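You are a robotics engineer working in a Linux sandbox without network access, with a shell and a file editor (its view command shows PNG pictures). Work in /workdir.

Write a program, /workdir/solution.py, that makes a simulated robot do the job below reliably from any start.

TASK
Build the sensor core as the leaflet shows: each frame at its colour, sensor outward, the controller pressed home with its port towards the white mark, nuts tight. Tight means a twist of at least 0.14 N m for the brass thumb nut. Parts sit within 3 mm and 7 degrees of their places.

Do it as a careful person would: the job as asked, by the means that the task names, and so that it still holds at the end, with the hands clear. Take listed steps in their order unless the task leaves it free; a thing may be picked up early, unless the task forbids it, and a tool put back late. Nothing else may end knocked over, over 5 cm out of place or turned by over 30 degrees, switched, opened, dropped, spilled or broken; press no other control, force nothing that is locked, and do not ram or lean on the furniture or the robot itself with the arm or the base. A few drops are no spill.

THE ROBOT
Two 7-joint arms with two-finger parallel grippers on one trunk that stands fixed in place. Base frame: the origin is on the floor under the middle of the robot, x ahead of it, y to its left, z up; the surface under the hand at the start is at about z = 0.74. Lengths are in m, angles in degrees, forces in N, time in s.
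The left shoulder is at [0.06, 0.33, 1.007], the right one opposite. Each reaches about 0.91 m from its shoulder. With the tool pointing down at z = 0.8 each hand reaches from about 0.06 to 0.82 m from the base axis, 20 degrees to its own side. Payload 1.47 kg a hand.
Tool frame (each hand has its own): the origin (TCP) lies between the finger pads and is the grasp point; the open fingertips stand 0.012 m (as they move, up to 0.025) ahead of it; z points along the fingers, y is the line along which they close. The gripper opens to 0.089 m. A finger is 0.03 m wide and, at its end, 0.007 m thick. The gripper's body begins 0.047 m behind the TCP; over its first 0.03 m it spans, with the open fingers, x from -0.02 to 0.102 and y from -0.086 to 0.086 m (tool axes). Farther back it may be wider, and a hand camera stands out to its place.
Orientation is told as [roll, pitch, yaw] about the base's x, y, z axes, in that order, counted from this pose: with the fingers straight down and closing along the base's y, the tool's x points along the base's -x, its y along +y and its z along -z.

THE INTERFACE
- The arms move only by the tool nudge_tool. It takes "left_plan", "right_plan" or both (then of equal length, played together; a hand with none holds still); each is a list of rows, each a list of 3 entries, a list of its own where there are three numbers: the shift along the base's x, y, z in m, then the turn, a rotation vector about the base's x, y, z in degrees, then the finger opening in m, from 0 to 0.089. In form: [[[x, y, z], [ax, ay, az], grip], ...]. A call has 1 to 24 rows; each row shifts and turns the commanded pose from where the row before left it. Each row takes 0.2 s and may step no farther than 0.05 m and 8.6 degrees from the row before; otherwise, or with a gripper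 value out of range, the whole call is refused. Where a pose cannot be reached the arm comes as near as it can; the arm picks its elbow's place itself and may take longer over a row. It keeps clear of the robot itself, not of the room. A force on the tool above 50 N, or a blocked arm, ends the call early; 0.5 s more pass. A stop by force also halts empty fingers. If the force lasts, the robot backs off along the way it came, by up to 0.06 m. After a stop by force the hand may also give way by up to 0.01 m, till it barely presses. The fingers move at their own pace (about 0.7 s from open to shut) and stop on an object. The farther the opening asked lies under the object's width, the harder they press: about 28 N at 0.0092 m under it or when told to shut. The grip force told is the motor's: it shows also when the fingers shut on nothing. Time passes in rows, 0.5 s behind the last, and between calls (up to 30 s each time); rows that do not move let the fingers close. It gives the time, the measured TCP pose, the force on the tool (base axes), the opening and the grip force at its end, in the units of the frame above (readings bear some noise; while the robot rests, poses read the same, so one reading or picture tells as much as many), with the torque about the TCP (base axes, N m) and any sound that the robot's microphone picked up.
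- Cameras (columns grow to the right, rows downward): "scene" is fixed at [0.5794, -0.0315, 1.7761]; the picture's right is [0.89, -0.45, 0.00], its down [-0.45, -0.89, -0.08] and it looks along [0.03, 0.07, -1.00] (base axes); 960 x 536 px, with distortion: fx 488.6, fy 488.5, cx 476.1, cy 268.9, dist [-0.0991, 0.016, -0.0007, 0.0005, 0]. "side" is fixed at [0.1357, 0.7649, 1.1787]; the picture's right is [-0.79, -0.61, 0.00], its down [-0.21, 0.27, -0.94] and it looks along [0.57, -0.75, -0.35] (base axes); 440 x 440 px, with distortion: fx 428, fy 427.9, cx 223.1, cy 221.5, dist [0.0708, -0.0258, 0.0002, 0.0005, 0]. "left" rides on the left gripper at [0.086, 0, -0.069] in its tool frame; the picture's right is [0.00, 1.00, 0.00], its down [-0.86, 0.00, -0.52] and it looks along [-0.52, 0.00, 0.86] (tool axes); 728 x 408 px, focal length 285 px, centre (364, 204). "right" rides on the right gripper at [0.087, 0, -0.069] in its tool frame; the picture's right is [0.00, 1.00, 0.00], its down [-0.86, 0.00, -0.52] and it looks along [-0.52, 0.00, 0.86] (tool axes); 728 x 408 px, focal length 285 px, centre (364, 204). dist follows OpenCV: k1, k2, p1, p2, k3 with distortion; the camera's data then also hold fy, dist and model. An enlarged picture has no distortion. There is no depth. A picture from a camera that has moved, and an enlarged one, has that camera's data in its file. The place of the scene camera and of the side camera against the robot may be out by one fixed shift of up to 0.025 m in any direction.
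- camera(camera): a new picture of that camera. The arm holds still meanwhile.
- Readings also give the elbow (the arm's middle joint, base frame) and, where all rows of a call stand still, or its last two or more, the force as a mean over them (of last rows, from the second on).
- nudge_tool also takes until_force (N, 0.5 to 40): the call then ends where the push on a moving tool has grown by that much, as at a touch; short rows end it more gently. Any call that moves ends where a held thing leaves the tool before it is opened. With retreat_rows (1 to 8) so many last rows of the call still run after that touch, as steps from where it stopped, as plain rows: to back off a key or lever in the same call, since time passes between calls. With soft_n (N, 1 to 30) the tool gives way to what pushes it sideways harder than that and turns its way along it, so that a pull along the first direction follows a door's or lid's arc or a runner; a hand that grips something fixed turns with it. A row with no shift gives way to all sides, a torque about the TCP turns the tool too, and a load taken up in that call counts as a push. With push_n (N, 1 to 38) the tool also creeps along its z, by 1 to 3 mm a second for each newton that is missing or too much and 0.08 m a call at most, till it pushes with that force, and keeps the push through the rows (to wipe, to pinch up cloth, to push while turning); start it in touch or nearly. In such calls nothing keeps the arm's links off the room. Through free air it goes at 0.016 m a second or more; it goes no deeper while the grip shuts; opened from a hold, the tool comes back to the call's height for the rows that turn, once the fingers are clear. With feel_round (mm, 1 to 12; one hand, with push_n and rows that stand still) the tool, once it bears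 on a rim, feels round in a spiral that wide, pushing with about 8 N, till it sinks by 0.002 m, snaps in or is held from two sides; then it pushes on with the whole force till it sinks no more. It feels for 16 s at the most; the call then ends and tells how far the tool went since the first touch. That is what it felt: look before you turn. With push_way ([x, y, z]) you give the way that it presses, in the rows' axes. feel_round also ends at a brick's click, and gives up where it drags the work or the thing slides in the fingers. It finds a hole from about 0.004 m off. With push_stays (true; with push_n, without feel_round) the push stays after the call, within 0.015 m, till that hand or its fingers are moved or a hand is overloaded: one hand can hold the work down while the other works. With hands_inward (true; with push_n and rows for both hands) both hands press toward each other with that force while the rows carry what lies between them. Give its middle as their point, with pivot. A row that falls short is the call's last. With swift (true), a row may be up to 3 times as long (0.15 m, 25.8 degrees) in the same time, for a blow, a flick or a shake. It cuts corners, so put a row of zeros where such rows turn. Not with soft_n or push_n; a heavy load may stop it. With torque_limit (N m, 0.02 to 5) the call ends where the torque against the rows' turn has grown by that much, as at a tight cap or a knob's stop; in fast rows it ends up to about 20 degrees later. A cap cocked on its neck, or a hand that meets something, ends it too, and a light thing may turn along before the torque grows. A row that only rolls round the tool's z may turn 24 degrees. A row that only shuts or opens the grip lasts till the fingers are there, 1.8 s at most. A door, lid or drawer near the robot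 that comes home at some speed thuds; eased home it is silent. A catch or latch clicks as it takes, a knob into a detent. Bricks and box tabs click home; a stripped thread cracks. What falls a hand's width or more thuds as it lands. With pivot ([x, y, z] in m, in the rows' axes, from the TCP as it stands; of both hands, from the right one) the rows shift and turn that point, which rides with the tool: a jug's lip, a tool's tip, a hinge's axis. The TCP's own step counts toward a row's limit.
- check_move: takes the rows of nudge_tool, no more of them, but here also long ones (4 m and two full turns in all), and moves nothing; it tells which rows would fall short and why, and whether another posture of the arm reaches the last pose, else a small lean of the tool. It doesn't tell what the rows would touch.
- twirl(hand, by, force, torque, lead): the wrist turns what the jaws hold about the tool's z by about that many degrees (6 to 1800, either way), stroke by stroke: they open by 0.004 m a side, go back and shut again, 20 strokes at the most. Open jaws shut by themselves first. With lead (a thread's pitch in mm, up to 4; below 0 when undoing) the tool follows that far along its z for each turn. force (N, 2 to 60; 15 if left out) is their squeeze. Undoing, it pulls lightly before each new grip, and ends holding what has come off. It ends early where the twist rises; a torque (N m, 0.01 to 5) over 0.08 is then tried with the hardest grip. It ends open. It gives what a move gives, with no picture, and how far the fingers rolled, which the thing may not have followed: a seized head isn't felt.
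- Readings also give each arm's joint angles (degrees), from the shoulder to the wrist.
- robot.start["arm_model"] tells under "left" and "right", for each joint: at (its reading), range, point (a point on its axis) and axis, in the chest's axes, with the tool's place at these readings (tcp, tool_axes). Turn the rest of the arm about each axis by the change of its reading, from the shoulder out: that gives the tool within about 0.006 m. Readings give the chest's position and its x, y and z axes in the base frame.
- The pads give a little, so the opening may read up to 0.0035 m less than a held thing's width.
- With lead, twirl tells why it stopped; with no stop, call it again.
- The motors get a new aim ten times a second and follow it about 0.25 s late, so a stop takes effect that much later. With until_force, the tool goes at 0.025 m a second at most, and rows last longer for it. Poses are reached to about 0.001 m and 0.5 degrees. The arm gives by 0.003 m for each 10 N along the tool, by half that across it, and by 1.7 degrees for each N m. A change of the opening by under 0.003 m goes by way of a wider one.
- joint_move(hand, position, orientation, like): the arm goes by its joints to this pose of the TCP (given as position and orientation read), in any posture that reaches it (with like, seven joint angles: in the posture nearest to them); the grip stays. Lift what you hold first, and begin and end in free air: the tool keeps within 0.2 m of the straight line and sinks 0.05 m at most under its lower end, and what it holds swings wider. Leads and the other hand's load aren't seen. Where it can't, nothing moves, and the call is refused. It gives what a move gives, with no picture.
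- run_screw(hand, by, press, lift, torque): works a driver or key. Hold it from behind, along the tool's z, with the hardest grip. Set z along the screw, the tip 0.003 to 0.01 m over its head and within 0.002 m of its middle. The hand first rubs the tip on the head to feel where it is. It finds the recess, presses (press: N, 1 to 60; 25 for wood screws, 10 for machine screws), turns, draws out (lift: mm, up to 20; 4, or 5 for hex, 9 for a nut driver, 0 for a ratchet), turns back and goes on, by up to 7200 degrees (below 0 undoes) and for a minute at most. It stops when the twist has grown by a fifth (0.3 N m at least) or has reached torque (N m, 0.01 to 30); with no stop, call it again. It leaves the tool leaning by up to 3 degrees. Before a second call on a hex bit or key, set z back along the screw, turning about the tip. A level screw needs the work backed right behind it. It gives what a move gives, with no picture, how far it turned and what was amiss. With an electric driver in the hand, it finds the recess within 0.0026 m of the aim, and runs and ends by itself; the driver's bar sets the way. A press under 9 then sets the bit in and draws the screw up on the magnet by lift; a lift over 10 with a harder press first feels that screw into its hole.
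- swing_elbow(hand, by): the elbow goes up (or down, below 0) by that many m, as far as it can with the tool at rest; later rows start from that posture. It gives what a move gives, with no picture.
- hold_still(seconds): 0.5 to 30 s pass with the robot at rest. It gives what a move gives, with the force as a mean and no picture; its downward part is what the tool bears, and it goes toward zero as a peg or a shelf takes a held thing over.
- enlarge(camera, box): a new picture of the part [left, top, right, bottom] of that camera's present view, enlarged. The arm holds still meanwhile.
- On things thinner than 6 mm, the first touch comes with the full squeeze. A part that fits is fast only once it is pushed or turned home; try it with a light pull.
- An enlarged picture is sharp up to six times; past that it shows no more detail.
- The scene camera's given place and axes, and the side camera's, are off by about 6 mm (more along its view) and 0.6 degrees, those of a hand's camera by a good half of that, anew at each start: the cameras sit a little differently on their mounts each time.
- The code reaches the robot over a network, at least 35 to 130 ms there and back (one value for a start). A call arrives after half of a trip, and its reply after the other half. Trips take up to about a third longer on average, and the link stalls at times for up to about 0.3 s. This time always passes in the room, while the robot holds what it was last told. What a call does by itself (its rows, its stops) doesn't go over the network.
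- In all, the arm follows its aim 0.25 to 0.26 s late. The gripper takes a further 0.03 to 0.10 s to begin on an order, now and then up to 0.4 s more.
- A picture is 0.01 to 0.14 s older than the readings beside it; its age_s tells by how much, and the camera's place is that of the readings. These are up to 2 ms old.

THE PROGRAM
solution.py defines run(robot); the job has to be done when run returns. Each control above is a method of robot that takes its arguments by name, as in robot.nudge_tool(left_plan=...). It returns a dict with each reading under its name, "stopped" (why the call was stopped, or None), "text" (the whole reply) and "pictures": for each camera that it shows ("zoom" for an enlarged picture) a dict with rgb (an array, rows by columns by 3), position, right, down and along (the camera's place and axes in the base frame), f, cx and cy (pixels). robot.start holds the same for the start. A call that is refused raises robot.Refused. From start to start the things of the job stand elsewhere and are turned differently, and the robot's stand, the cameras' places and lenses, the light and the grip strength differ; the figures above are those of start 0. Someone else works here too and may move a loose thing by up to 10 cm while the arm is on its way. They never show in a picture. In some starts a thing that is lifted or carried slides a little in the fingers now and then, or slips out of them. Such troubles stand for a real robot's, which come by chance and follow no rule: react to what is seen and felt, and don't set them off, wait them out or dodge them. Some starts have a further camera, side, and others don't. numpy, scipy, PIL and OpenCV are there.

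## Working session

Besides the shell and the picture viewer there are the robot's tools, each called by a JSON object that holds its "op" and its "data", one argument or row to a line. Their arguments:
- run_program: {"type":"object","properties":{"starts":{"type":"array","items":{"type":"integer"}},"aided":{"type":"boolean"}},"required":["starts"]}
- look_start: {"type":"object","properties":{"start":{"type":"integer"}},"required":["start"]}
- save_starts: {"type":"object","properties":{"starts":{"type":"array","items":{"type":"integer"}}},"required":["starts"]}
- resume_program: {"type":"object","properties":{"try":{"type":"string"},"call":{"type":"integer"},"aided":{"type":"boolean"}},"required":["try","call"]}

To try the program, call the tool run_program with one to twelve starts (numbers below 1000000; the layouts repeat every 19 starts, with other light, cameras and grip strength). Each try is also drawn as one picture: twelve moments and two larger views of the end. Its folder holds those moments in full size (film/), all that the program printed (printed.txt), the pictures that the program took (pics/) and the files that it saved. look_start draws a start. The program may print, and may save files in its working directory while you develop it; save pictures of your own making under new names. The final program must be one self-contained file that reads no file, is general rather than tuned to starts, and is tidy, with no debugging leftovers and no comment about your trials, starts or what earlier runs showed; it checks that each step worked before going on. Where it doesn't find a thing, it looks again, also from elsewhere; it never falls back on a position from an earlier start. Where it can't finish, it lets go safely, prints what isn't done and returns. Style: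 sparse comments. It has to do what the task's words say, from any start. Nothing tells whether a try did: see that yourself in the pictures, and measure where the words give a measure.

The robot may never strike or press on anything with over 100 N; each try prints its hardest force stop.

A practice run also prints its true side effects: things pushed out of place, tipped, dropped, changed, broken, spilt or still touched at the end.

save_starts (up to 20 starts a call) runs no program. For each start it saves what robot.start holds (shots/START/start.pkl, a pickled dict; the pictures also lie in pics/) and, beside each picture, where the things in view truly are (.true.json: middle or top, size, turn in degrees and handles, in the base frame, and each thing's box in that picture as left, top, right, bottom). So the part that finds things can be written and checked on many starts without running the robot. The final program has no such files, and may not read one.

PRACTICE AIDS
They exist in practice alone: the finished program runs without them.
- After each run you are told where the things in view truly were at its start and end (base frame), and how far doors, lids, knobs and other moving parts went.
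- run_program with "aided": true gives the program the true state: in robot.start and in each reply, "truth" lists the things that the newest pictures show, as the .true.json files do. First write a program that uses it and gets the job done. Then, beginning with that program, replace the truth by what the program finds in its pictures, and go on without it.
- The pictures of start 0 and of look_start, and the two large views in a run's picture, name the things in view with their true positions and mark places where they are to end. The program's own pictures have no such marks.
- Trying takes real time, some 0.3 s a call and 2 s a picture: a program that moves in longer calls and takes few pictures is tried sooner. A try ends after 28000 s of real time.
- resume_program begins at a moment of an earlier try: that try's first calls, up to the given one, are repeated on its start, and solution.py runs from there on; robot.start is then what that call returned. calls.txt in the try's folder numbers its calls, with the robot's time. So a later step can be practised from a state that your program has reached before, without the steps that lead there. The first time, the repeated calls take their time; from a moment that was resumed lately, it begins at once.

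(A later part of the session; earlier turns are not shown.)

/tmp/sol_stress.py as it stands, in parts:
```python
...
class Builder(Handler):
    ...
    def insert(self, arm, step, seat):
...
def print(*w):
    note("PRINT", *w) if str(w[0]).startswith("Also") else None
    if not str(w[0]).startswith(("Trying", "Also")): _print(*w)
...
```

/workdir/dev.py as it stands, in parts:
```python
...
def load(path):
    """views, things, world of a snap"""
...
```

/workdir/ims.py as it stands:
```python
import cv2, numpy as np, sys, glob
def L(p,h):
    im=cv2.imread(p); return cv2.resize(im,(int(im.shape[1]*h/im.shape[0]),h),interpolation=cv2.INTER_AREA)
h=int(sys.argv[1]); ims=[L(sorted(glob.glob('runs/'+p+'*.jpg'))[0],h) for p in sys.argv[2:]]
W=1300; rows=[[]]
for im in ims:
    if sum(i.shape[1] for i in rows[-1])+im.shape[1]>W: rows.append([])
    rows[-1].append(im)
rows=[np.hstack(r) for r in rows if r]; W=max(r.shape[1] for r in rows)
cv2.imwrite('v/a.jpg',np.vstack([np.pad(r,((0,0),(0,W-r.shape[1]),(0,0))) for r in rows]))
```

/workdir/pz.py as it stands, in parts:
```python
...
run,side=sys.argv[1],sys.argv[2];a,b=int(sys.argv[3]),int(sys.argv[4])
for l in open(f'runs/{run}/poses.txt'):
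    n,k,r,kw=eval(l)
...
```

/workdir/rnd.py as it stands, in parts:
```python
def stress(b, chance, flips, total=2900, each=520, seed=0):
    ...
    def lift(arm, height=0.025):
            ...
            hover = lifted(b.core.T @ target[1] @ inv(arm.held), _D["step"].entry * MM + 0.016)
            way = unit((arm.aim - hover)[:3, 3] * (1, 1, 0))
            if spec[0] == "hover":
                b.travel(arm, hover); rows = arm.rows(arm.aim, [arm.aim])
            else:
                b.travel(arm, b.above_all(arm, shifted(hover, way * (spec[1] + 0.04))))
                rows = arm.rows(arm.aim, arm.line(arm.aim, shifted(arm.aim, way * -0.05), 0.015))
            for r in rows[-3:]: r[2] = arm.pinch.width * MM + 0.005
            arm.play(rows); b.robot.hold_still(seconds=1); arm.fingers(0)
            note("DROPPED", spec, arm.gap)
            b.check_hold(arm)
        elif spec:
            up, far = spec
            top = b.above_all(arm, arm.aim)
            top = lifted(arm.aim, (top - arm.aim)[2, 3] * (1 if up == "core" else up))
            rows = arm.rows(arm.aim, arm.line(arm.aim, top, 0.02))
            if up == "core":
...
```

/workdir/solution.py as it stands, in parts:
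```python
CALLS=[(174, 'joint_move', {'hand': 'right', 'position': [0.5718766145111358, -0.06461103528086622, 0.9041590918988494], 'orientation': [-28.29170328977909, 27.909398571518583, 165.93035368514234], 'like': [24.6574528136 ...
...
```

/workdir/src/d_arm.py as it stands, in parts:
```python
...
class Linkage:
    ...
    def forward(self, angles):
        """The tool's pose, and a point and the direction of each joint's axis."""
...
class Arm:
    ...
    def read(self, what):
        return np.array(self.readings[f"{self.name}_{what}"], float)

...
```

```bash
cd /workdir && ls runs/035_start12; python3 - <<'E'
import cv2, numpy as np, glob
ims=[cv2.imread(f) for f in sorted(glob.glob('runs/035_start12/m178*.png'))]
ims=[cv2.resize(i,(int(i.shape[1]*440/i.shape[0]),440)) for i in ims]
cv2.imwrite('v/a.jpg',np.hstack(ims))
E
python3 - <<'E'
import pickle
s=pickle.load(open('/workdir/shots/12/start.pkl','rb'))
import numpy as np
np.set_printoptions(precision=3,suppress=True)
m=s['arm_model']['right']
for k,v in m.items(): print(k,np.array(v))
E
```

```text
calls.txt
film
film.png
m176_scene.png
m176_side.png
m178_scene.png
m178_side.png
pics
printed.txt
solution.py
at [  78.07  -35.91  -43.8   119.19  -23.97   88.53 -139.15]
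range [[-175.  175.]
 [-116.  118.]
 [-175.  175.]
 [  -3.  181.]
 [-175.  175.]
 [ -95.  178.]
 [-175.  175.]]
point [[ 0.06  -0.33   0.   ]
 [ 0.06  -0.33   0.   ]
 [ 0.025 -0.498  0.237]
 [ 0.066 -0.476  0.26 ]
 [ 0.347 -0.274  0.322]
 [ 0.347 -0.274  0.322]
 [ 0.405 -0.224  0.225]]
axis [[ 0.     0.     1.   ]
 [-0.978  0.207  0.   ]
 [-0.121 -0.574  0.81 ]
 [-0.59   0.698  0.406]
 [ 0.756  0.654 -0.025]
 [-0.654  0.756 -0.   ]
 [ 0.    -0.    -1.   ]]
slides [False False False False False False False]
tcp [ 0.405 -0.224  0.075]
tool_axes [[-1.    -0.001 -0.   ]
 [-0.001  1.    -0.   ]
 [ 0.    -0.    -1.   ]]
```

View /workdir/v/a.jpg

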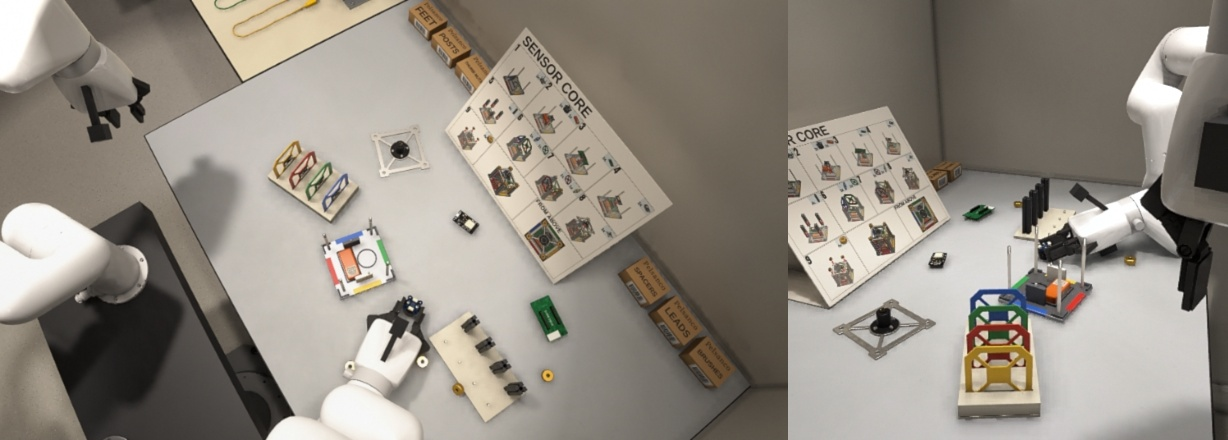

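```bash
cd /workdir && cat > replay.py <<'E'
import sys
run,a,b=sys.argv[1],int(sys.argv[2]),int(sys.argv[3])
calls=[]
for l in open(f'runs/{run}/poses.txt'):
    n,k,r,kw=eval(l)
    if a<n<=b and k!="hold_still": calls.append((n,k,kw))
open('solution.py','w').write("CALLS="+repr(calls)+'''
K="hardest press of base, trunk or arm so far"
def run(robot):
    last=robot.start.get(K); print("start",last)
    for n,k,kw in CALLS:
        r=getattr(robot,k)(**kw)
        if r.get(K)!=last:
            last=r.get(K); print(n,k,last,[(r[a+"_position"],r[a+"_orientation"],r[a+"_joint angles"]) for a in ("left","right")])
''')
E
python3 replay.py 033_start8 85 391; grep -n "def hand_shape" -A32 src/b_models.py
```

```text
217:def hand_shape(gap):
218-    """The gripper in its tool frame, open by a whole number of millimetres."""
219-    s, inner, tip = Shape(), gap / 2, fingertip(gap * MM) / MM
220-    for i in (-1, 1):
221-        for half, thick, back, front in ((15, 6.5, 10, 0), (15, 12.5, 41, 10), (9, 21, 65, 36)):
222-            s.solid(rect(-half, half, *sorted((i * inner, i * (inner + thick)))), tip - back, tip - front)
223-    s.solid(rect(-8, 8, -54 - 0.4 * gap, 54 + 0.4 * gap), -77, -37)
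224-    s.solid(rect(-21, 21, -46, 46), -77, -47)
225-    s.solid(rect(-40, 40, -50, 50, 20), -200, -77)
226-    s.solid(rect(20, 106, -16, 16), -115, -66)
227-    return s
228-
229-
230-def fingertip(gap):
231-    """How far the fingertips stand ahead of the TCP."""
232-    return np.interp(gap / MM, (30, 45, 60, 75, 89), (25, 23.5, 21, 17, 12)) * MM
```

{"op": "resume_program", "data": {
  "try": "033_start8",
  "call": 85
}}

```text
start 8: the program ran to its end; ended at 496 s after 191 calls; force stops 0; side effects: none; picture: runs/036_start8/film.png
truly, at the start (base frame, m): core base middle [0.445, 0.084, 0.793], turned 137.0 degrees; yellow sensor frame middle [0.452, 0.378, 0.786], turned -26.0 degrees; red sensor frame middle [0.433, 0.339, 0.786], turned -26.0 degrees; green sensor frame middle [0.414, 0.299, 0.786], turned -26.0 degrees; blue sensor frame middle [0.394, 0.26, 0.786], turned -26.0 degrees; black corner post middle [0.571, -0.045, 0.79], turned -86.0 degrees; black corner post middle [0.574, -0.093, 0.79], turned -86.0 degrees; black corner post middle [0.577, -0.141, 0.79], turned -86.0 degrees; black corner post middle [0.58, -0.188, 0.79], turned -86.0 degrees; orange battery pack middle [0.717, -0.033, 0.748], turned -39.0 degrees; drive motor middle [0.554, 0.51, 0.753], turned -77.0 degrees; green deck board middle [0.69, -0.139, 0.755], turned -64.0 degrees; top frame middle [0.652, 0.298, 0.755], turned -93.0 degrees; brass thumb nut middle [0.406, -0.115, 0.746], turned 28.0 degrees; brass thumb nut middle [0.392, -0.054, 0.746], turned -27.0 degrees; brass thumb nut middle [0.536, -0.136, 0.754], turned 162.0 degrees
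truly, at the end (base frame, m): core base middle [0.439, 0.083, 0.793], turned 137.0 degrees; yellow sensor frame middle [0.452, 0.378, 0.786], turned -26.0 degrees; red sensor frame middle [0.433, 0.339, 0.786], turned -26.0 degrees; green sensor frame middle [0.414, 0.299, 0.786], turned -26.0 degrees; blue sensor frame middle [0.394, 0.26, 0.786], turned -26.0 degrees; black corner post middle [0.571, -0.045, 0.79], turned -86.0 degrees; black corner post middle [0.574, -0.093, 0.79], turned -86.0 degrees; black corner post middle [0.577, -0.141, 0.79], turned -86.0 degrees; black corner post middle [0.58, -0.188, 0.79], turned -86.0 degrees; orange battery pack middle [0.452, 0.097, 0.756], turned 137.0 degrees; drive motor middle [0.427, 0.069, 0.761], turned 137.0 degrees; green deck board middle [0.344, -0.217, 0.745], turned 107.0 degrees; top frame middle [0.652, 0.298, 0.755], turned -93.0 degrees; brass thumb nut middle [0.406, -0.115, 0.746], turned 28.0 degrees; brass thumb nut middle [0.392, -0.054, 0.746], turned -27.0 degrees; brass thumb nut middle [0.536, -0.136, 0.754], turned 162.0 degrees
start None
276 nudge_tool 46 N [([0.27, 0.4606, 1.02], [0.0, -0.2, 69.8], [-30.2, -47.4, -1.0, 146.4, -0.9, 80.9, -140.9]), ([0.3625, -0.2256, 0.7778], [2.8, -45.0, 109.1], [-24.5, 13.0, 20.0, 144.2, 43.2, 56.3, 30.5])]
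```

```bash
cd /workdir && ./lg 033_start8 | awk '{split($2,a,"#"); if (a[2]>=245 && a[2]<=312) print}' | cut -c1-200 | grep -v "snap"; cat dev.py | head -40; python3 - <<'E'
import sys; sys.path.insert(0,'.')
import pickle, numpy as np
np.set_printoptions(precision=3,suppress=True)
exec(open('src/a_geom.py').read()); exec(open('src/b_models.py').read()); exec(open('src/c_vision.py').read()); exec(open('src/d_arm.py').read())
s=pickle.load(open('shots/8/start.pkl','rb'))
class R: start=s
arm=Arm(R,dict(s),'right')
for l in open('runs/033_start8/poses.txt'):
    n,k,r,kw=eval(l)
    if 270<=n<=279:
        print(n,k,r['right_position'],r['right_orientation'],r['right_joint angles'],r['right_ft_force'],r['stopped'] and r['stopped'][:60]); print('   ',arm.linkage.forward(np.array(r['right_joint angles']))[1][[2,3,4,6]].round(3).tolist())
E
```

```text
355 #249 before pick 0.859 [0.20 -0.37 0.00]
362 #251 at grasp [-0.00 -0.00 -0.00] [0.03 0.22 -0.22] [0.30 -0.20 -0.30]
364 #252 gripped 43.9 [-0.40 -1.1 0.50]
366 #253 lifted 43.9 [0.20 -0.20 -0.50]
378 #257 stop right stopped in row 12 (right hand): the force on the tool changed by as much as was asked; the commanded pose now lies on the row's line, as far along as the tool got [0.40 0.00 0.40]
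378 #257 laid [-0.00 -0.00 -0.00] [0.22 -0.02 -0.07] [0.40 0.00 0.40]
388 #266 located <deck (360.0,-219.2,750.3|110.2 t178.9) s0.92> 0.86 from [<deck (359.9,-219.3,750.3|110.3 t179.9) s0.91>] was <deck (360.1,-219.4,750.3|110.2 t179.9) s0.90>
388 #266   off [-79.7 -302.0 -40.1] 179 -26.5
388 #266 grasp right 337 73 w44 (363.0,-226.1,771.1|-70.8 t135.0)
396 #271 before pick 0.863 [0.33 0.24 0.00]
405 #275 at grasp [0.00 -0.00 -0.00] [0.25 0.18 -0.03] [-0.50 -0.20 0.50]
407 #276 gripped 44.2 [-0.30 0.60 -0.30]
408 #277 lifted 44.2 [-0.40 -1.00 0.30]
429 #288 stop right stopped in row 12 (right hand): the force on the tool changed by as much as was asked; the commanded pose now lies on the row's line, as far along as the tool got [-0.20 0.80 1.2]
429 #288 laid [-0.00 -0.00 -0.00] [0.11 0.00 0.03] [-0.20 0.80 1.2]
448 #299 located <deck (350.0,-195.9,740.1|-67.5 t0.8) s0.93> 0.9 from [<deck (350.1,-195.8,740.0|-67.5) s0.94> <deck (350.1,-195.9,740.0|-67.5) s0.93> <deck (346.6,-193.7,750.0|-67.1) s0.74>] was <de
448 #299   off [-89.6 -278.6 -40.2] 2.2e-05 156
448 #299 grasp right 7 0 w29 (350.1,-195.9,768.6|112.5 t180.0)
453 #303 before pick 0.846 [-0.08 -0.25 0.00]
461 #307 at grasp [0.00 0.00 -0.00] [-0.04 0.09 0.11] [0.10 0.00 0.70]
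462 #308 gripped 29.1 [-0.30 -0.70 1.00]
464 #309 lifted 29.1 [0.70 -0.60 0.10]
import glob,pickle,inspect,time
for f in sorted(glob.glob('/workdir/src/[a-y]_*.py')): exec(compile(open(f).read(),f,'exec'))
exec(open('/workdir/dbg.py').read())
def note(*w): print(*map(_f,w))
def snap(*a): pass
np.set_printoptions(suppress=True,linewidth=170,precision=3)
def given(pic,off=0):
    u,_,vt=np.linalg.svd(np.array([pic['right'],pic['down'],pic['along']]).T)
    return pose(u@vt,np.array(pic['position'])-off)
def draw(view,items,crop=True,scale=1,hiders=(),size=None):
    im=(255*(view.rgb[...,::-1]/255.)**.7).astype(np.uint8);us=[]
    for sh,T in items:
        _,u,n,_=view.outline(sh,T,hiders);us.append(u)
    U=np.vstack(us) if us else np.zeros((0,2))
    x0=y0=0
    if crop and len(U):
        x0,y0=np.maximum(U.min(0)-25,0).astype(int);x1,y1=(U.max(0)+25).astype(int);im=im[y0:y1,x0:x1]
    if size: scale=min(size[0]/im.shape[1],size[1]/im.shape[0])
    im=cv2.resize(im,None,fx=scale,fy=scale,interpolation=cv2.INTER_CUBIC)
    for p in U: cv2.circle(im,tuple((((p-[x0,y0])*scale-.5)*16).astype(int)),16,(255,0,255),-1,cv2.LINE_AA,4)
    return im
def tile(ims,out,cols):
    h=max(i.shape[0] for i in ims);w=max(i.shape[1] for i in ims)
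    M=np.zeros((((len(ims)+cols-1)//cols)*h,cols*w,3),np.uint8)
    for k,i in enumerate(ims): M[(k//cols)*h:(k//cols)*h+i.shape[0],(k%cols)*w:(k%cols)*w+i.shape[1]]=i
    cv2.imwrite(out,M)
def show(T): return f"{np.round(T[:3,3]*1e3,2)} yaw {heading(T[:3,0]):.2f} z {np.round(T[:3,2],3)}"
def dims(builder,sets,free,reaches=(1.2,.8,.5,.4,.3),**fixed):
    """sets: list of [T,views,play]; fits named dimensions"""
    par={k:v.default for k,v in inspect.signature(builder).parameters.items()};par.update(fixed);p0=dict(par)
    for reach in np.array(reaches)*MM:
        sh=builder(**par);D=[(builder(**{**par,k:par[k]+1e-4}).table[:,:3]-sh.table[:,:3])/1e-4 for k in free]
        rows=[];ns=len(sets)
        for i,(T,views,play) in enumerate(sets):
            for v in views:
                P,N,o,w=v.match(sh,T,reach);loc=apply(inv(T),P)
                ix=((loc[:,None]-sh.table[None,:,:3])**2).sum(-1).argmin(1)
                J=np.zeros((len(P),6*ns));J[:,6*i:6*i+6]=twist_rows(P,N,T[:3,3],np.eye(3))
                rows.append(np.c_[J,np.array([((d[ix]@T[:3,:3].T)*N).sum(1) for d in D]).T,o,w])
        rows=np.vstack(rows)
270 hold_still [0.3641, -0.2255, 0.8966] [1.6, -44.9, 109.1] [-26.9, -7.7, 19.6, 142.8, 42.2, 75.7, 39.7] [0.4, 0.4, 0.9] None
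    [[0.025, -0.312, 1.297], [0.077, -0.319, 1.304], [0.368, -0.365, 1.114], [0.403, -0.324, 1.003]]
272 nudge_tool [0.364, -0.2257, 0.7845] [1.6, -44.9, 109.1] [-24.6, 11.1, 20.1, 145.0, 44.6, 56.6, 30.1] [-0.1, 0.4, -0.2] None
    [[0.111, -0.353, 1.295], [0.163, -0.357, 1.285], [0.376, -0.357, 1.006], [0.403, -0.324, 0.891]]
273 nudge_tool [0.3642, -0.2248, 0.7737] [1.4, -44.8, 109.2] [-24.3, 13.2, 20.0, 144.8, 44.9, 54.7, 29.1] [0.0, -0.4, -0.1] None
    [[0.121, -0.357, 1.292], [0.172, -0.361, 1.281], [0.377, -0.356, 0.996], [0.403, -0.324, 0.88]]
274 nudge_tool [0.3636, -0.2257, 0.7726] [1.3, -44.7, 109.4] [-24.4, 13.4, 19.9, 144.9, 44.8, 54.5, 28.8] [-0.6, 0.0, -0.5] None
    [[0.122, -0.358, 1.292], [0.173, -0.362, 1.281], [0.377, -0.357, 0.995], [0.402, -0.325, 0.878]]
275 nudge_tool [0.3628, -0.2254, 0.7715] [1.3, -44.7, 109.4] [-24.3, 13.5, 19.9, 145.0, 44.9, 54.3, 28.7] [-0.5, -0.2, 0.5] None
    [[0.122, -0.358, 1.292], [0.173, -0.362, 1.28], [0.376, -0.356, 0.994], [0.401, -0.324, 0.877]]
276 nudge_tool [0.3632, -0.2251, 0.7719] [1.1, -44.8, 109.6] [-24.4, 13.5, 19.9, 144.9, 45.0, 54.4, 28.5] [-0.3, 0.6, -0.3] None
    [[0.122, -0.358, 1.292], [0.173, -0.362, 1.28], [0.377, -0.357, 0.994], [0.402, -0.325, 0.878]]
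277 nudge_tool [0.3635, -0.2266, 0.7945] [1.5, -45.1, 109.1] [-24.7, 9.1, 19.7, 145.2, 44.3, 58.4, 30.7] [-0.4, -1.0, 0.3] None
    [[0.102, -0.349, 1.296], [0.154, -0.354, 1.288], [0.375, -0.359, 1.016], [0.402, -0.325, 0.9]]
278 nudge_tool [0.3626, -0.227, 0.9001] [1.5, -45.1, 109.1] [-25.4, -8.2, 17.8, 142.9, 41.9, 76.3, 39.8] [0.2, 0.1, -0.7] None
    [[0.022, -0.312, 1.297], [0.074, -0.319, 1.304], [0.367, -0.367, 1.117], [0.401, -0.325, 1.006]]
279 joint_move [0.3604, -0.2235, 0.9066] [1.1, -30.8, 109.6] [-9.3, -17.3, 9.8, 146.7, 34.2, 67.3, 51.6] [0.8, -0.4, -0.5] None
    [[-0.026, -0.316, 1.287], [0.024, -0.315, 1.302], [0.337, -0.323, 1.144], [0.388, -0.294, 1.035]]
```

```bash
cd /workdir && cat > solution.py <<'E'
def run(robot):
    print({k: v for k, v in robot.start.items() if "hardest" in k})
E
python3 - <<'E'
for l in open('/workdir/runs/033_start12/poses.txt'):
    n,k,r,kw=eval(l)
    if 196<=n<=203: print(n,k,r['left_position'],r['left_finger_gap'],r['stopped'])
    if 143<=n<=149: print(n,k,r['right_position'],r['right_finger_gap'],r['stopped'])
E
```

```text
143 nudge_tool [0.7065, -0.1363, 0.7712] 0.0487 None
144 nudge_tool [0.7075, -0.1365, 0.7714] 0.0348 None
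145 nudge_tool [0.7072, -0.1374, 0.7948] 0.0348 None
146 nudge_tool [0.707, -0.137, 0.8989] 0.0348 None
147 nudge_tool [0.6152, -0.0411, 0.8986] 0.0397 None
148 hold_still [0.615, -0.0405, 0.8988] 0.0397 None
149 nudge_tool [0.615, -0.0406, 0.8988] 0.0 None
196 nudge_tool [0.5416, -0.059, 0.7721] 0.0493 None
197 nudge_tool [0.5414, -0.0589, 0.772] 0.0345 None
198 nudge_tool [0.5416, -0.0588, 0.7982] 0.0345 None
199 nudge_tool [0.5416, -0.059, 0.9005] 0.0345 None
200 nudge_tool [0.5168, 0.0242, 0.8999] 0.0396 None
201 hold_still [0.5173, 0.0245, 0.9] 0.0396 None
202 nudge_tool [0.5173, 0.0245, 0.9] 0.0001 None
203 nudge_tool [0.5173, 0.0245, 0.9] 0.0079 None
```

{"op": "resume_program", "data": {
  "try": "033_start12",
  "call": 203
}}

```text
start 12: the program ran to its end; ended at 310 s after 0 calls; force stops 0; side effects: none; picture: runs/037_start12/film.png
truly, at the start (base frame, m): core base middle [0.602, 0.02, 0.793], turned -87.0 degrees; yellow sensor frame middle [0.488, 0.343, 0.786], turned 21.0 degrees; red sensor frame middle [0.504, 0.302, 0.786], turned 21.0 degrees; green sensor frame middle [0.52, 0.261, 0.786], turned 21.0 degrees; blue sensor frame middle [0.536, 0.22, 0.786], turned 21.0 degrees; black corner post middle [0.611, -0.153, 0.79], turned -90.0 degrees; black corner post middle [0.611, -0.201, 0.79], turned -90.0 degrees; black corner post middle [0.611, -0.249, 0.79], turned -90.0 degrees; black corner post middle [0.611, -0.297, 0.79], turned -90.0 degrees; orange battery pack middle [0.466, -0.025, 0.748], turned 172.0 degrees; drive motor middle [0.707, -0.136, 0.753], turned -64.0 degrees; green deck board middle [0.761, -0.231, 0.755], turned -101.0 degrees; top frame middle [0.718, 0.252, 0.755], turned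 -110.0 degrees; brass thumb nut middle [0.376, -0.091, 0.746], turned 37.0 degrees; brass thumb nut middle [0.529, -0.241, 0.75], turned -128.0 degrees; brass thumb nut middle [0.499, -0.16, 0.746], turned 59.0 degrees
truly, at the end (base frame, m): core base middle [0.5, 0.08, 0.793], turned -102.0 degrees; yellow sensor frame middle [0.488, 0.343, 0.786], turned 21.0 degrees; red sensor frame middle [0.504, 0.302, 0.786], turned 21.0 degrees; green sensor frame middle [0.52, 0.261, 0.786], turned 21.0 degrees; blue sensor frame middle [0.536, 0.22, 0.786], turned 21.0 degrees; black corner post middle [0.611, -0.153, 0.79], turned -90.0 degrees; black corner post middle [0.611, -0.201, 0.79], turned -90.0 degrees; black corner post middle [0.611, -0.249, 0.79], turned -90.0 degrees; black corner post middle [0.611, -0.297, 0.79], turned -90.0 degrees; orange battery pack middle [0.482, 0.084, 0.756], turned -102.0 degrees; drive motor middle [0.529, -0.038, 0.753], turned 21.0 degrees; green deck board middle [0.761, -0.231, 0.755], turned -101.0 degrees; top frame middle [0.718, 0.252, 0.755], turned -110.0 degrees; brass thumb nut middle [0.376, -0.091, 0.746], turned 37.0 degrees; brass thumb nut middle [0.529, -0.241, 0.75], turned -128.0 degrees; brass thumb nut middle [0.499, -0.16, 0.746], turned 59.0 degrees
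{'hardest press of base, trunk or arm so far': '55 N'}
```

```bash
cd /workdir && python3 - <<'E'
for l in open('/workdir/runs/033_start12/poses.txt'):
    n,k,r,kw=eval(l)
    if 218<=n<=254: print(n,k,r['time'],r['left_position'],r['left_finger_gap'],r['left_ft_force'],r['stopped'] and r['stopped'][:50])
E
python3 replay.py 033_start12 184 203
```

```text
218 joint_move 329.1 [0.2698, 0.4599, 1.0201] 0.0079 [0.4, -0.8, -0.7] None
219 nudge_tool 330.3 [0.2698, 0.46, 1.0201] 0.0494 [-0.1, -0.1, 0.4] None
220 joint_move 336.7 [0.5291, -0.0379, 0.8907] 0.0494 [-0.7, 0.1, -0.6] None
221 hold_still 337.7 [0.529, -0.0379, 0.8907] 0.0494 [-0.4, -0.4, 0.2] None
223 nudge_tool 342.2 [0.5289, -0.0382, 0.7963] 0.0494 [0.2, -0.4, -0.2] None
224 nudge_tool 344.6 [0.5286, -0.0385, 0.7731] 0.0494 [-0.5, -0.2, -0.2] None
225 nudge_tool 345.3 [0.5294, -0.0374, 0.7723] 0.0494 [0.1, -0.1, -0.2] None
226 nudge_tool 346.3 [0.5293, -0.0375, 0.7723] 0.0347 [0.2, 0.1, -1.0] None
227 nudge_tool 348.1 [0.5291, -0.0377, 0.7973] 0.0347 [0.1, -0.3, -0.8] None
228 nudge_tool 349.9 [0.5288, -0.0376, 0.9009] 0.0347 [0.8, -0.3, -1.0] None
229 joint_move 353.2 [0.5203, 0.0762, 0.9002] 0.0347 [0.7, 0.0, 0.3] None
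230 nudge_tool 357.7 [0.5195, 0.0755, 0.7993] 0.0347 [1.1, 0.3, -0.6] None
231 hold_still 358.8 [0.5196, 0.0761, 0.7996] 0.0347 [-0.6, 1.9, -0.7] None
233 nudge_tool 360.1 [0.5196, 0.0761, 0.7995] 0.0347 [0.6, 0.2, -0.7] None
234 joint_move 365.1 [0.5197, 0.0761, 0.7995] 0.0347 [0.2, -0.4, -0.7] None
235 hold_still 366.2 [0.5197, 0.076, 0.7995] 0.0347 [-0.1, -0.2, -0.9] None
237 nudge_tool 368.1 [0.5202, 0.0761, 0.7904] 0.0347 [-0.8, 1.4, -0.8] stopped in row 4 (left hand): the force on the too
238 nudge_tool 369.0 [0.5207, 0.076, 0.7885] 0.0347 [-2.7, 3.1, 2.0] None
239 nudge_tool 369.8 [0.5201, 0.076, 0.7862] 0.0347 [-3.5, 4.5, 2.3] None
240 nudge_tool 370.6 [0.5208, 0.0758, 0.7855] 0.0347 [-2.6, 3.6, 3.2] None
241 nudge_tool 371.3 [0.5205, 0.0764, 0.7843] 0.0347 [-4.0, 4.0, 4.8] None
242 nudge_tool 372.1 [0.5208, 0.0762, 0.784] 0.0347 [-3.3, 4.8, 2.9] None
243 nudge_tool 372.9 [0.5211, 0.0762, 0.783] 0.0347 [-3.9, 3.6, 3.0] None
244 nudge_tool 373.6 [0.5213, 0.0753, 0.7819] 0.0347 [-2.9, 5.2, 3.5] None
245 nudge_tool 374.4 [0.5209, 0.076, 0.7812] 0.0347 [-2.5, 5.1, 4.6] None
246 nudge_tool 375.2 [0.5208, 0.0761, 0.7804] 0.0347 [-2.7, 5.6, 4.7] None
247 nudge_tool 375.9 [0.5212, 0.076, 0.7807] 0.0347 [-3.6, 8.1, 7.8] None
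248 nudge_tool 377.8 [0.5212, 0.0761, 0.7805] 0.0416 [-0.4, 0.1, -1.2] None
249 nudge_tool 379.1 [0.5204, 0.0738, 0.806] 0.0426 [1.1, 0.6, -0.4] None
250 nudge_tool 380.3 [0.5204, 0.074, 0.8933] 0.0426 [0.0, -1.0, -0.3] None
251 hold_still 381.4 [0.5206, 0.0739, 0.8932] 0.0426 [0.2, 0.3, -0.2] None
253 hold_still 382.5 [0.5206, 0.0739, 0.8932] 0.0426 [0.5, -0.2, 0.6] None
```

{"op": "resume_program", "data": {
  "try": "033_start12",
  "call": 184
}}

```text
start 12: the program ran to its end; ended at 303 s after 13 calls; force stops 0; side effects: none; picture: runs/038_start12/film.png
truly, at the start (base frame, m): core base middle [0.602, 0.02, 0.793], turned -87.0 degrees; yellow sensor frame middle [0.488, 0.343, 0.786], turned 21.0 degrees; red sensor frame middle [0.504, 0.302, 0.786], turned 21.0 degrees; green sensor frame middle [0.52, 0.261, 0.786], turned 21.0 degrees; blue sensor frame middle [0.536, 0.22, 0.786], turned 21.0 degrees; black corner post middle [0.611, -0.153, 0.79], turned -90.0 degrees; black corner post middle [0.611, -0.201, 0.79], turned -90.0 degrees; black corner post middle [0.611, -0.249, 0.79], turned -90.0 degrees; black corner post middle [0.611, -0.297, 0.79], turned -90.0 degrees; orange battery pack middle [0.466, -0.025, 0.748], turned 172.0 degrees; drive motor middle [0.707, -0.136, 0.753], turned -64.0 degrees; green deck board middle [0.761, -0.231, 0.755], turned -101.0 degrees; top frame middle [0.718, 0.252, 0.755], turned -110.0 degrees; brass thumb nut middle [0.376, -0.091, 0.746], turned 37.0 degrees; brass thumb nut middle [0.529, -0.241, 0.75], turned -128.0 degrees; brass thumb nut middle [0.499, -0.16, 0.746], turned 59.0 degrees
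truly, at the end (base frame, m): core base middle [0.5, 0.08, 0.793], turned -102.0 degrees; yellow sensor frame middle [0.488, 0.343, 0.786], turned 21.0 degrees; red sensor frame middle [0.504, 0.302, 0.786], turned 21.0 degrees; green sensor frame middle [0.52, 0.261, 0.786], turned 21.0 degrees; blue sensor frame middle [0.536, 0.22, 0.786], turned 21.0 degrees; black corner post middle [0.611, -0.153, 0.79], turned -90.0 degrees; black corner post middle [0.611, -0.201, 0.79], turned -90.0 degrees; black corner post middle [0.611, -0.249, 0.79], turned -90.0 degrees; black corner post middle [0.611, -0.297, 0.79], turned -90.0 degrees; orange battery pack middle [0.482, 0.084, 0.756], turned -102.0 degrees; drive motor middle [0.535, -0.049, 0.753], turned 29.0 degrees; green deck board middle [0.761, -0.231, 0.755], turned -101.0 degrees; top frame middle [0.718, 0.252, 0.755], turned -110.0 degrees; brass thumb nut middle [0.376, -0.091, 0.746], turned 37.0 degrees; brass thumb nut middle [0.529, -0.241, 0.75], turned -128.0 degrees; brass thumb nut middle [0.499, -0.16, 0.746], turned 59.0 degrees
start 55 N
```

```bash
cd /workdir && grep "SOUND\|DROPPED" runs/033_start12/log.txt | cut -c1-60; for s in 1 2 3 4 6 8 9 10 13 14 15; do echo -n "$s: "; grep "====\|DROPPED" runs/033_start$s/log.txt | awk '/====/{st=$(NF-1)" "$NF} /DROPPED/{printf "%s %s %s; ", st, $4,$5}' | sed 's/step //g'; echo; done; python3 -c "
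import cv2
i=cv2.imread('runs/033_start12/film.png'); print(i.shape); h=i.shape[0]; cv2.imwrite('v/a.jpg',cv2.resize(i[h//2:],None,fx=.7,fy=.7))"
```

```text
213 #147 SOUND heard: thud [stopped text time chest position
218 #149 DROPPED [1 0.0629] 0
305 #200 SOUND heard: thud [stopped text time chest position
309 #202 DROPPED [1 0.0167] 0.0001
491 #330 DROPPED [0.972 0] 0
581 #387 DROPPED [0.161 0] 0.0001
636 #436 SOUND heard: snap [stopped text time chest position
808 #584 SOUND heard: thud [stopped text time chest position
812 #586 DROPPED [1 0.0755] 0
1276 #954 SOUND heard: thud [stopped text time chest positio
1343 #981 SOUND heard: thud [stopped text time chest positio
1462 #1035 SOUND heard: thud [stopped text time chest positi
1466 #1037 DROPPED [1 0.0434] 0
1535 #1074 SOUND heard: thud [stopped text time chest positi
1: battery [1 0.00516]; motor [1 0.0258]; motor [0.483 0]; post [0.414 0]; post [0.606 0]; post [1 0.0243]; post [0.64 0]; green frame [0.704 0]; green frame [0.813 0]; top frame [1 0.168]; nut [1 0.124]; nut [1 0.0607]; nut [0.592 0]; nut [0.654 0]; nut [1 0.105]; 
2: battery [hover 0]; motor [1 0.0499]; motor [0.898 0]; post [1 0.0226]; top frame [1 0.00635]; top frame [1 0.297]; 
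3: deck [1 0.196]; post [1 0.0387]; yellow frame [1 0.138]; yellow frame [1 0.0546]; top frame [1 0.0539]; top frame [0.244 0]; 
4: controller [1 0.0346]; controller [1 0.0789]; post [1 0.178]; blue frame [1 0.0584]; blue frame [0.474 0]; yellow frame [0.84 0]; yellow frame [0.417 0]; top frame [1 0.00583]; top frame [0.633 0]; 
6: motor [0.305 0]; controller [1 0.00606]; controller [hover 0]; blue frame [1 0.0327]; green frame [0.745 0]; green frame [1 0.144]; 
8: battery [1 0.144]; deck [1 0.146]; deck [1 0.172]; controller [1 0.14]; controller [1 0.115]; post [1 0.0742]; post [1 0.0116]; post [1 0.214]; blue frame [0.413 0]; green frame [1 0.185]; green frame [0.182 0]; nut [0.342 0]; nut [0.622 0]; nut [0.985 0]; 
9: motor [1 0.325]; post [hover 0]; post [hover 0]; green frame [1 0.044]; yellow frame [1 0.246]; 
10: motor [1 0.0391]; controller [0.421 0]; post [0.643 0]; green frame [0.657 0]; nut [1 0.108]; 
13: deck [0.279 0]; controller [1 0.0733]; controller [0.698 0]; post [hover 0]; post [0.954 0]; post [0.174 0]; blue frame [1 0.0891]; blue frame [1 0.0087]; yellow frame [0.969 0]; yellow frame [1 0.162]; top frame [0.944 0]; top frame [1 0.169]; nut [1 0.159]; nut [1 0.0276]; 
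14: battery [0.638 0]; controller [1 0.147]; controller [0.466 0]; post [hover 0]; blue frame [0.591 0]; blue frame [0.884 0]; yellow frame [0.732 0]; top frame [0.609 0]; 
15: motor [1 0.0738]; controller [1 0.0715]; post [0.947 0]; post [0.741 0]; nut [1 0.288]; nut [0.523 0]; 
(1000, 1280, 3)
```

View /workdir/v/a.jpg

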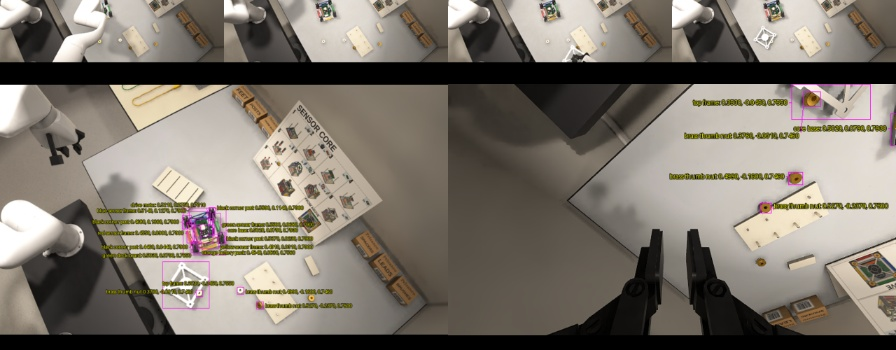

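```bash
cd /workdir && python3 ims.py 380 033_start8/k154 033_start8/k158; grep -n "def frame_shape" -A28 src/b_models.py; grep -n "def post_shape" -A14 src/b_models.py
```

```text
128:def frame_shape(colour):
129-    """Lies in the xy plane, its top towards y and its sensor towards z."""
130-    s = Shape(2.5)
131-    s.walls(np.vstack(quarters([[41.5, -26.5], [41.5, 26.5]])), -1, 1, "aa")
132-    corner = [[41.5, 26.5], [26.5, 41.5], [25.5, 33.2], [33.2, 25.5]]
133-    for block in [*quarters(rect(33.2, 41.5, -26.5, 26.5)), *quarters(corner), rect(-14.9, 14.9, -11.9, 11.9)]:
134-        s.solid(block, -1, 1)
135-    for z, face in ((1, EZ), (-1, -EZ)):
136-        for line in ([[33.2, -22], [33.2, 22]], [[19.65, 16], [27.65, 24]], [[16, 19.65], [24, 27.65]]):
137-            for copy in quarters(line):
138-                s.paint(copy, z, face, closed=False)
139-        for i in (-1, 1):
140-            s.edge([i * 14.9, -10, z], [i * 14.9, 10, z], face)
141-            s.edge([-9, i * 11.9, z], [9, i * 11.9, z], face)
142-        s.mark(colour, np.vstack(quarters([[37.3, -18], [37.3, 18]])), z * 1.4 - 0.4)
143-    s.mark(colour, rect(-7, 7, -4, 4), -1.8)
144-    s.mark("not " + colour, rect(-7, 7, -4, 4), 2.7)
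145-    s.step = 1.5
146-    s.prism(rect(-12.7, 12.7, -8.7, 8.7, 2.5), 1, 2.7, "-a")
147-    return s
148-
149-
150-def top_shape():
151-    s = Shape(2.5)
152-    for line in ([[51.5, -34], [51.5, 34]], [[42.7, -32], [42.7, 32]], [[56.9, 39], [56.9, 54.9]],
153-                 [[54.9, 56.9], [39, 56.9]], [[22.7, 19], [37.7, 34]], [[19, 22.7], [34, 37.7]]):
154-        for copy in quarters(line):
155-            s.paint(copy, 3, closed=False)
156-            s.paint(copy, 0, -EZ, closed=False)
109:def post_shape():
110-    s = Shape(1.2)
111-    s.solid(rect(-8.9, 8.9, -8.9, 8.9), 0, POST)
112-    for z, face in ((POST, EZ), (0, -EZ)):
113-        s.paint(circle(0, 0, 3.3), z, face)
114-        for notch in quarters([[8.9, -1.5], [4.9, -1.5], [4.9, 1.5], [8.9, 1.5]]):
115-            s.paint(notch, z, face, closed=False)
116-        for k, i in product(range(4), (-1, 1)):
117-            R = rz(90 * k)
118-            s.edge(R @ [8.9, i * 1.8, z], R @ [8.9, i * 8.1, z], face, R @ EX)
119-    s.step = 3.5
120-    s.walls(rect(-8.9, 8.9, -8.9, 8.9, 0.8), 0, POST, "--")
121-    for z in (8, 30, 54, 76):
122-        s.mark("dark", quarters([9.4, 0]), z)
123-    s.mark("not dark", quarters([21, 0]), -2)
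```

View /workdir/v/a.jpg

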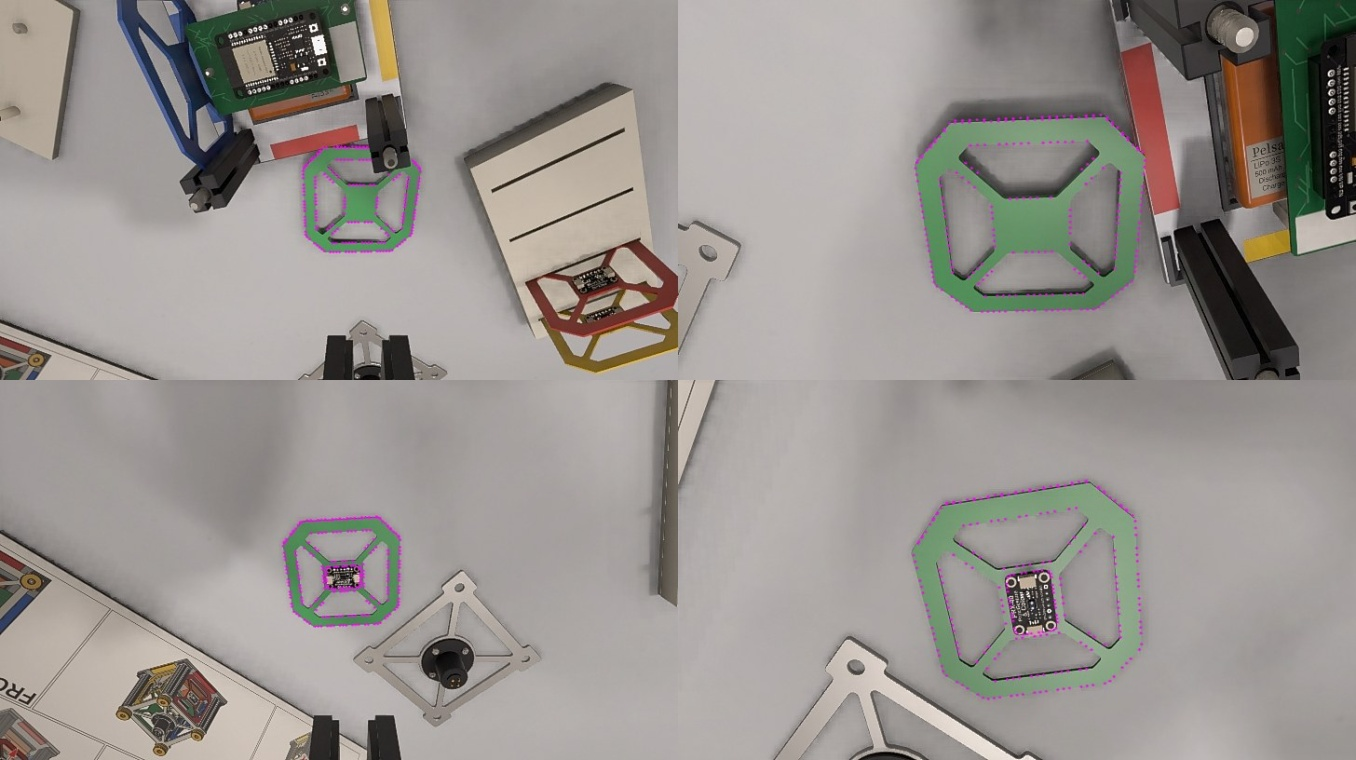

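```bash
cd /workdir && sed -n 40,80p dev.py; sed -n 1,110p src/c_vision.py
```

```text
        rows=np.vstack(rows)
        st=np.r_[np.concatenate([1/(np.array(s[2],float)*[MM,MM,MM,1,1,1])**2 for s in sets]),np.ones(len(free))*.25]
        x=robust_solve(rows[:,:-2],rows[:,-2],rows[:,-1],reach,st,np.r_[np.zeros(6*ns),[par[k]-p0[k] for k in free]])
        for i,s in enumerate(sets): s[0]=twisted(s[0],x[6*i:6*i+6],s[0][:3,3],np.eye(3))
        for k,d in zip(free,x[6*ns:]): par[k]+=d
    print(builder.__name__,{k:round(float(par[k]),2) for k in free})
    return builder(**par),par
def V(d): return View(d,d['camera'].copy())
def multi(pairs,views,reaches=(5,3,2,1.2,.8,.5)):
    """mount calibration from several level things"""
    n=len(pairs);st=1/np.array([0.02,0.02,0.002,0.5,0.5,10]*n+[.005]*3+[.6]*3)**2
    g=[v.camera for v in views];x=np.zeros(6*n+6);now=[T for _,T in pairs]
    for reach in np.array(reaches)*MM:
        rows=[]
        for i,(sh,T) in enumerate(pairs):
            for v in views:
                P,N,o,w=v.match(sh,now[i],reach,[(pairs[j][0],now[j]) for j in range(n) if j!=i])
                J=np.zeros((len(P),6*n));J[:,6*i:6*i+6]=twist_rows(P,N,T[:3,3],np.eye(3))
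                rows.append(np.c_[J,-twist_rows(P,N,v.eye,v.camera[:3,:3]),o,w])
        rows=np.vstack(rows);x=x+robust_solve(rows[:,:-2],rows[:,-2],rows[:,-1],reach,st,x)
        now=[twisted(T,x[6*i:6*i+6],T[:3,3],np.eye(3)) for i,(_,T) in enumerate(pairs)];m=pose(rot(x[-3:]),x[-6:-3])
        for v,c in zip(views,g): v.camera=c@m
    return m,now
from truth import truth
def scene_view(s):
    p=pickle.load(open(f'/workdir/shots/{s}/start.pkl','rb'))['pictures']['scene']
    K=np.array([[p['f'],0,p['cx']-.5],[0,p.get('fy',p['f']),p['cy']-.5],[0,0,1]])
    K2=np.array([[2*p['f'],0,2*p['cx']-.5],[0,2*p['f'],2*p['cy']-.5],[0,0,1]]);h,w=p['rgb'].shape[:2]
    m=cv2.initUndistortRectifyMap(K,np.array(p.get('dist',[0]*5),float),None,K2,(2*w,2*h),cv2.CV_32FC1)
    return View(dict(rgb=cv2.remap(p['rgb'],*m,cv2.INTER_CUBIC),f=2*p['f'],cx=2*p['cx'],cy=2*p['cy']),given(p))
def true_pose(t):
    c=np.array(t['centre'])*1e3;n=t['name']
    if 'sensor' in n: return n.split()[0],at(*c,t['yaw'])@pose(rot(EX*90))
    k={'core base':'base','black corner post':'post','orange battery pack':'battery','drive motor':'motor','green deck board':'deck','top frame':'top','brass thumb nut':'nut'}[n]
    return k,at(c[0],c[1],t['foot_top_z'][0]*1e3,t['yaw'])
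def load(path):
    """views, things, world of a snap"""
    d=pickle.load(open(path,'rb'));views=[]
    for v in d['views']:
        hid=[]
        for solids,T in v['hiders']:

# ---------------------------------------------------------------- seeing

# hue, its spread, and the depths of colour at which it begins to count and counts in full
HUES = {"red": (28, 22, 0.2, 0.45), "orange": (49, 18, 0.12, 0.3), "yellow": (75, 18, 0.22, 0.45),
        "brass": (81, 23, 0.16, 0.33), "beige": (69, 40, 0.035, 0.075), "green": (160, 47, 0.12, 0.3),
        "blue": (-113, 45, 0.1, 0.3)}


def sample(image, u):
    u = np.ascontiguousarray(u - 0.5, np.float32)
    return cv2.remap(image, u.reshape(-1, u.shape[-2], 2), None, cv2.INTER_LINEAR,
                     borderMode=cv2.BORDER_REPLICATE).reshape(*u.shape[:-1], -1)


def tones(rgb):
    """Lightness and two colour opponents on a log scale, so that shade leaves the colours be."""
    r, g, b = np.moveaxis(np.log(rgb.astype(np.float32) + 16), -1, 0)
    return np.stack([(r + g + b) / 3, r - g, (r + g) / 2 - b], -1)


def ramp(x, low, high):
    return np.clip((x - low) / (high - low), 0, 1)


def likeness(colour, tone, grey):
    """From 0 to 1: how well the tones go by that name, where the table has that grey."""
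    light, a, b = np.moveaxis(tone - grey, -1, 0)
    depth = np.hypot(a, b)
    if colour == "dark":
        return ramp(-light, 0.5, 0.95) * ramp(-depth, -0.8, -0.55)
    if colour == "pale":
        return ramp(light, -0.95, -0.5) * ramp(-depth, -0.3, -0.14)
    if colour == "vivid":
        return ramp(depth, 0.14, 0.3)
    hue, width, low, high = HUES[colour]
    like = ramp(depth, low, high) * np.exp(-(wrap(np.degrees(np.arctan2(b, a)) - hue) / width) ** 4)
    if colour == "beige":
        return like * ramp(-depth, -0.4, -0.25)
    if colour == "brass":
        glare = ramp(tone[..., 0] + tone[..., 2] / 3, 5.5, 5.56) * ramp(light, 0.05, 0.15)
        return np.maximum(like, 0.85 * glare)
    return like


def slopes(image, blur):
    image = cv2.GaussianBlur(image, (0, 0), blur)
    return [cv2.Sobel(image, cv2.CV_32F, *order, scale=1 / 8) for order in ((1, 0), (0, 1))]


class View:
    """A picture with its camera's pose; hiders are the shapes known to stand in the way."""

    def __init__(self, picture, camera, hiders=()):
        self.rgb, self.f = picture["rgb"], picture["f"]
        self.centre = np.array([picture["cx"], picture["cy"]])
        self.size = np.array(self.rgb.shape[1::-1])
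        self.camera, self.hiders, self.levels = camera, list(hiders), {}

    @property
    def eye(self):
        return self.camera[:3, 3]

    @cached_property
    def tones(self):
        return tones(self.rgb)

    @cached_property
    def slopes(self):
        return slopes(self.tones, 0.9)

    def project(self, points):
        local = (points - self.eye) @ self.camera[:3, :3]
        return self.centre + self.f * local[..., :2] / np.maximum(local[..., 2:], 1e-3)

    def inside(self, u, border=4):
        return ((u > border) & (u < self.size - border)).all(-1)

    @cached_property
    def grey(self):
        line = np.linspace(0, 1, 40)
        u = self.project(np.array([[0.3 + 0.5 * a, b - 0.5, TABLE] for a in line for b in line]))
        if self.inside(u).sum() < 200:
            u = np.array(list(product(line, line))) * self.size
        tone = sample(self.tones, u[self.inside(u)][None])[0]
        return np.median(tone[tone[:, 0] >= np.percentile(tone[:, 0], 25)], 0)

    def colours(self, shape, T, hiders=()):
        """For each of the shape's colour marks in sight: whether it should show, and how well it does."""
        points = apply(T, np.array([p for _, p in shape.marks]))
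        u = self.project(points)
        seen = self.inside(u) & shape.telling(apply(inv(T), self.eye))
        for other, where in [*self.hiders, *hiders]:
            seen &= ~other.hides(apply(inv(where), points), apply(inv(where), self.eye), 0)
        tone = sample(self.tones, u[None] + np.array([[-0.7, -0.7], [0.7, 0.7]])[:, None]).mean(0)
        return [(" " not in name, likeness(name.split()[-1], t, self.grey))
                for (name, _), t, ok in zip(shape.marks, tone, seen) if ok]

    def outline(self, shape, T, hiders=(), most=700):
        """Visible edge points, their pixels and normals, and the pixels' motion per metre."""
        points, along = shape.seen(T, self.eye, [*self.hiders, *hiders], most)
        u = self.project(points)
        keep = self.inside(u)
        points, along, u = points[keep], along[keep], u[keep]
        motion = np.stack([self.project(points + e * 1e-5) - u for e in np.eye(3)], -1) * 1e5
        tangent = unit(np.einsum("nij,nj->ni", motion, along))
        return points, u, np.c_[-tangent[:, 1], tangent[:, 0]], motion

    def match(self, shape, T, reach, hiders=()):
        """For each edge point: its place, its normal, the offset to the picture's edge and a weight."""
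```

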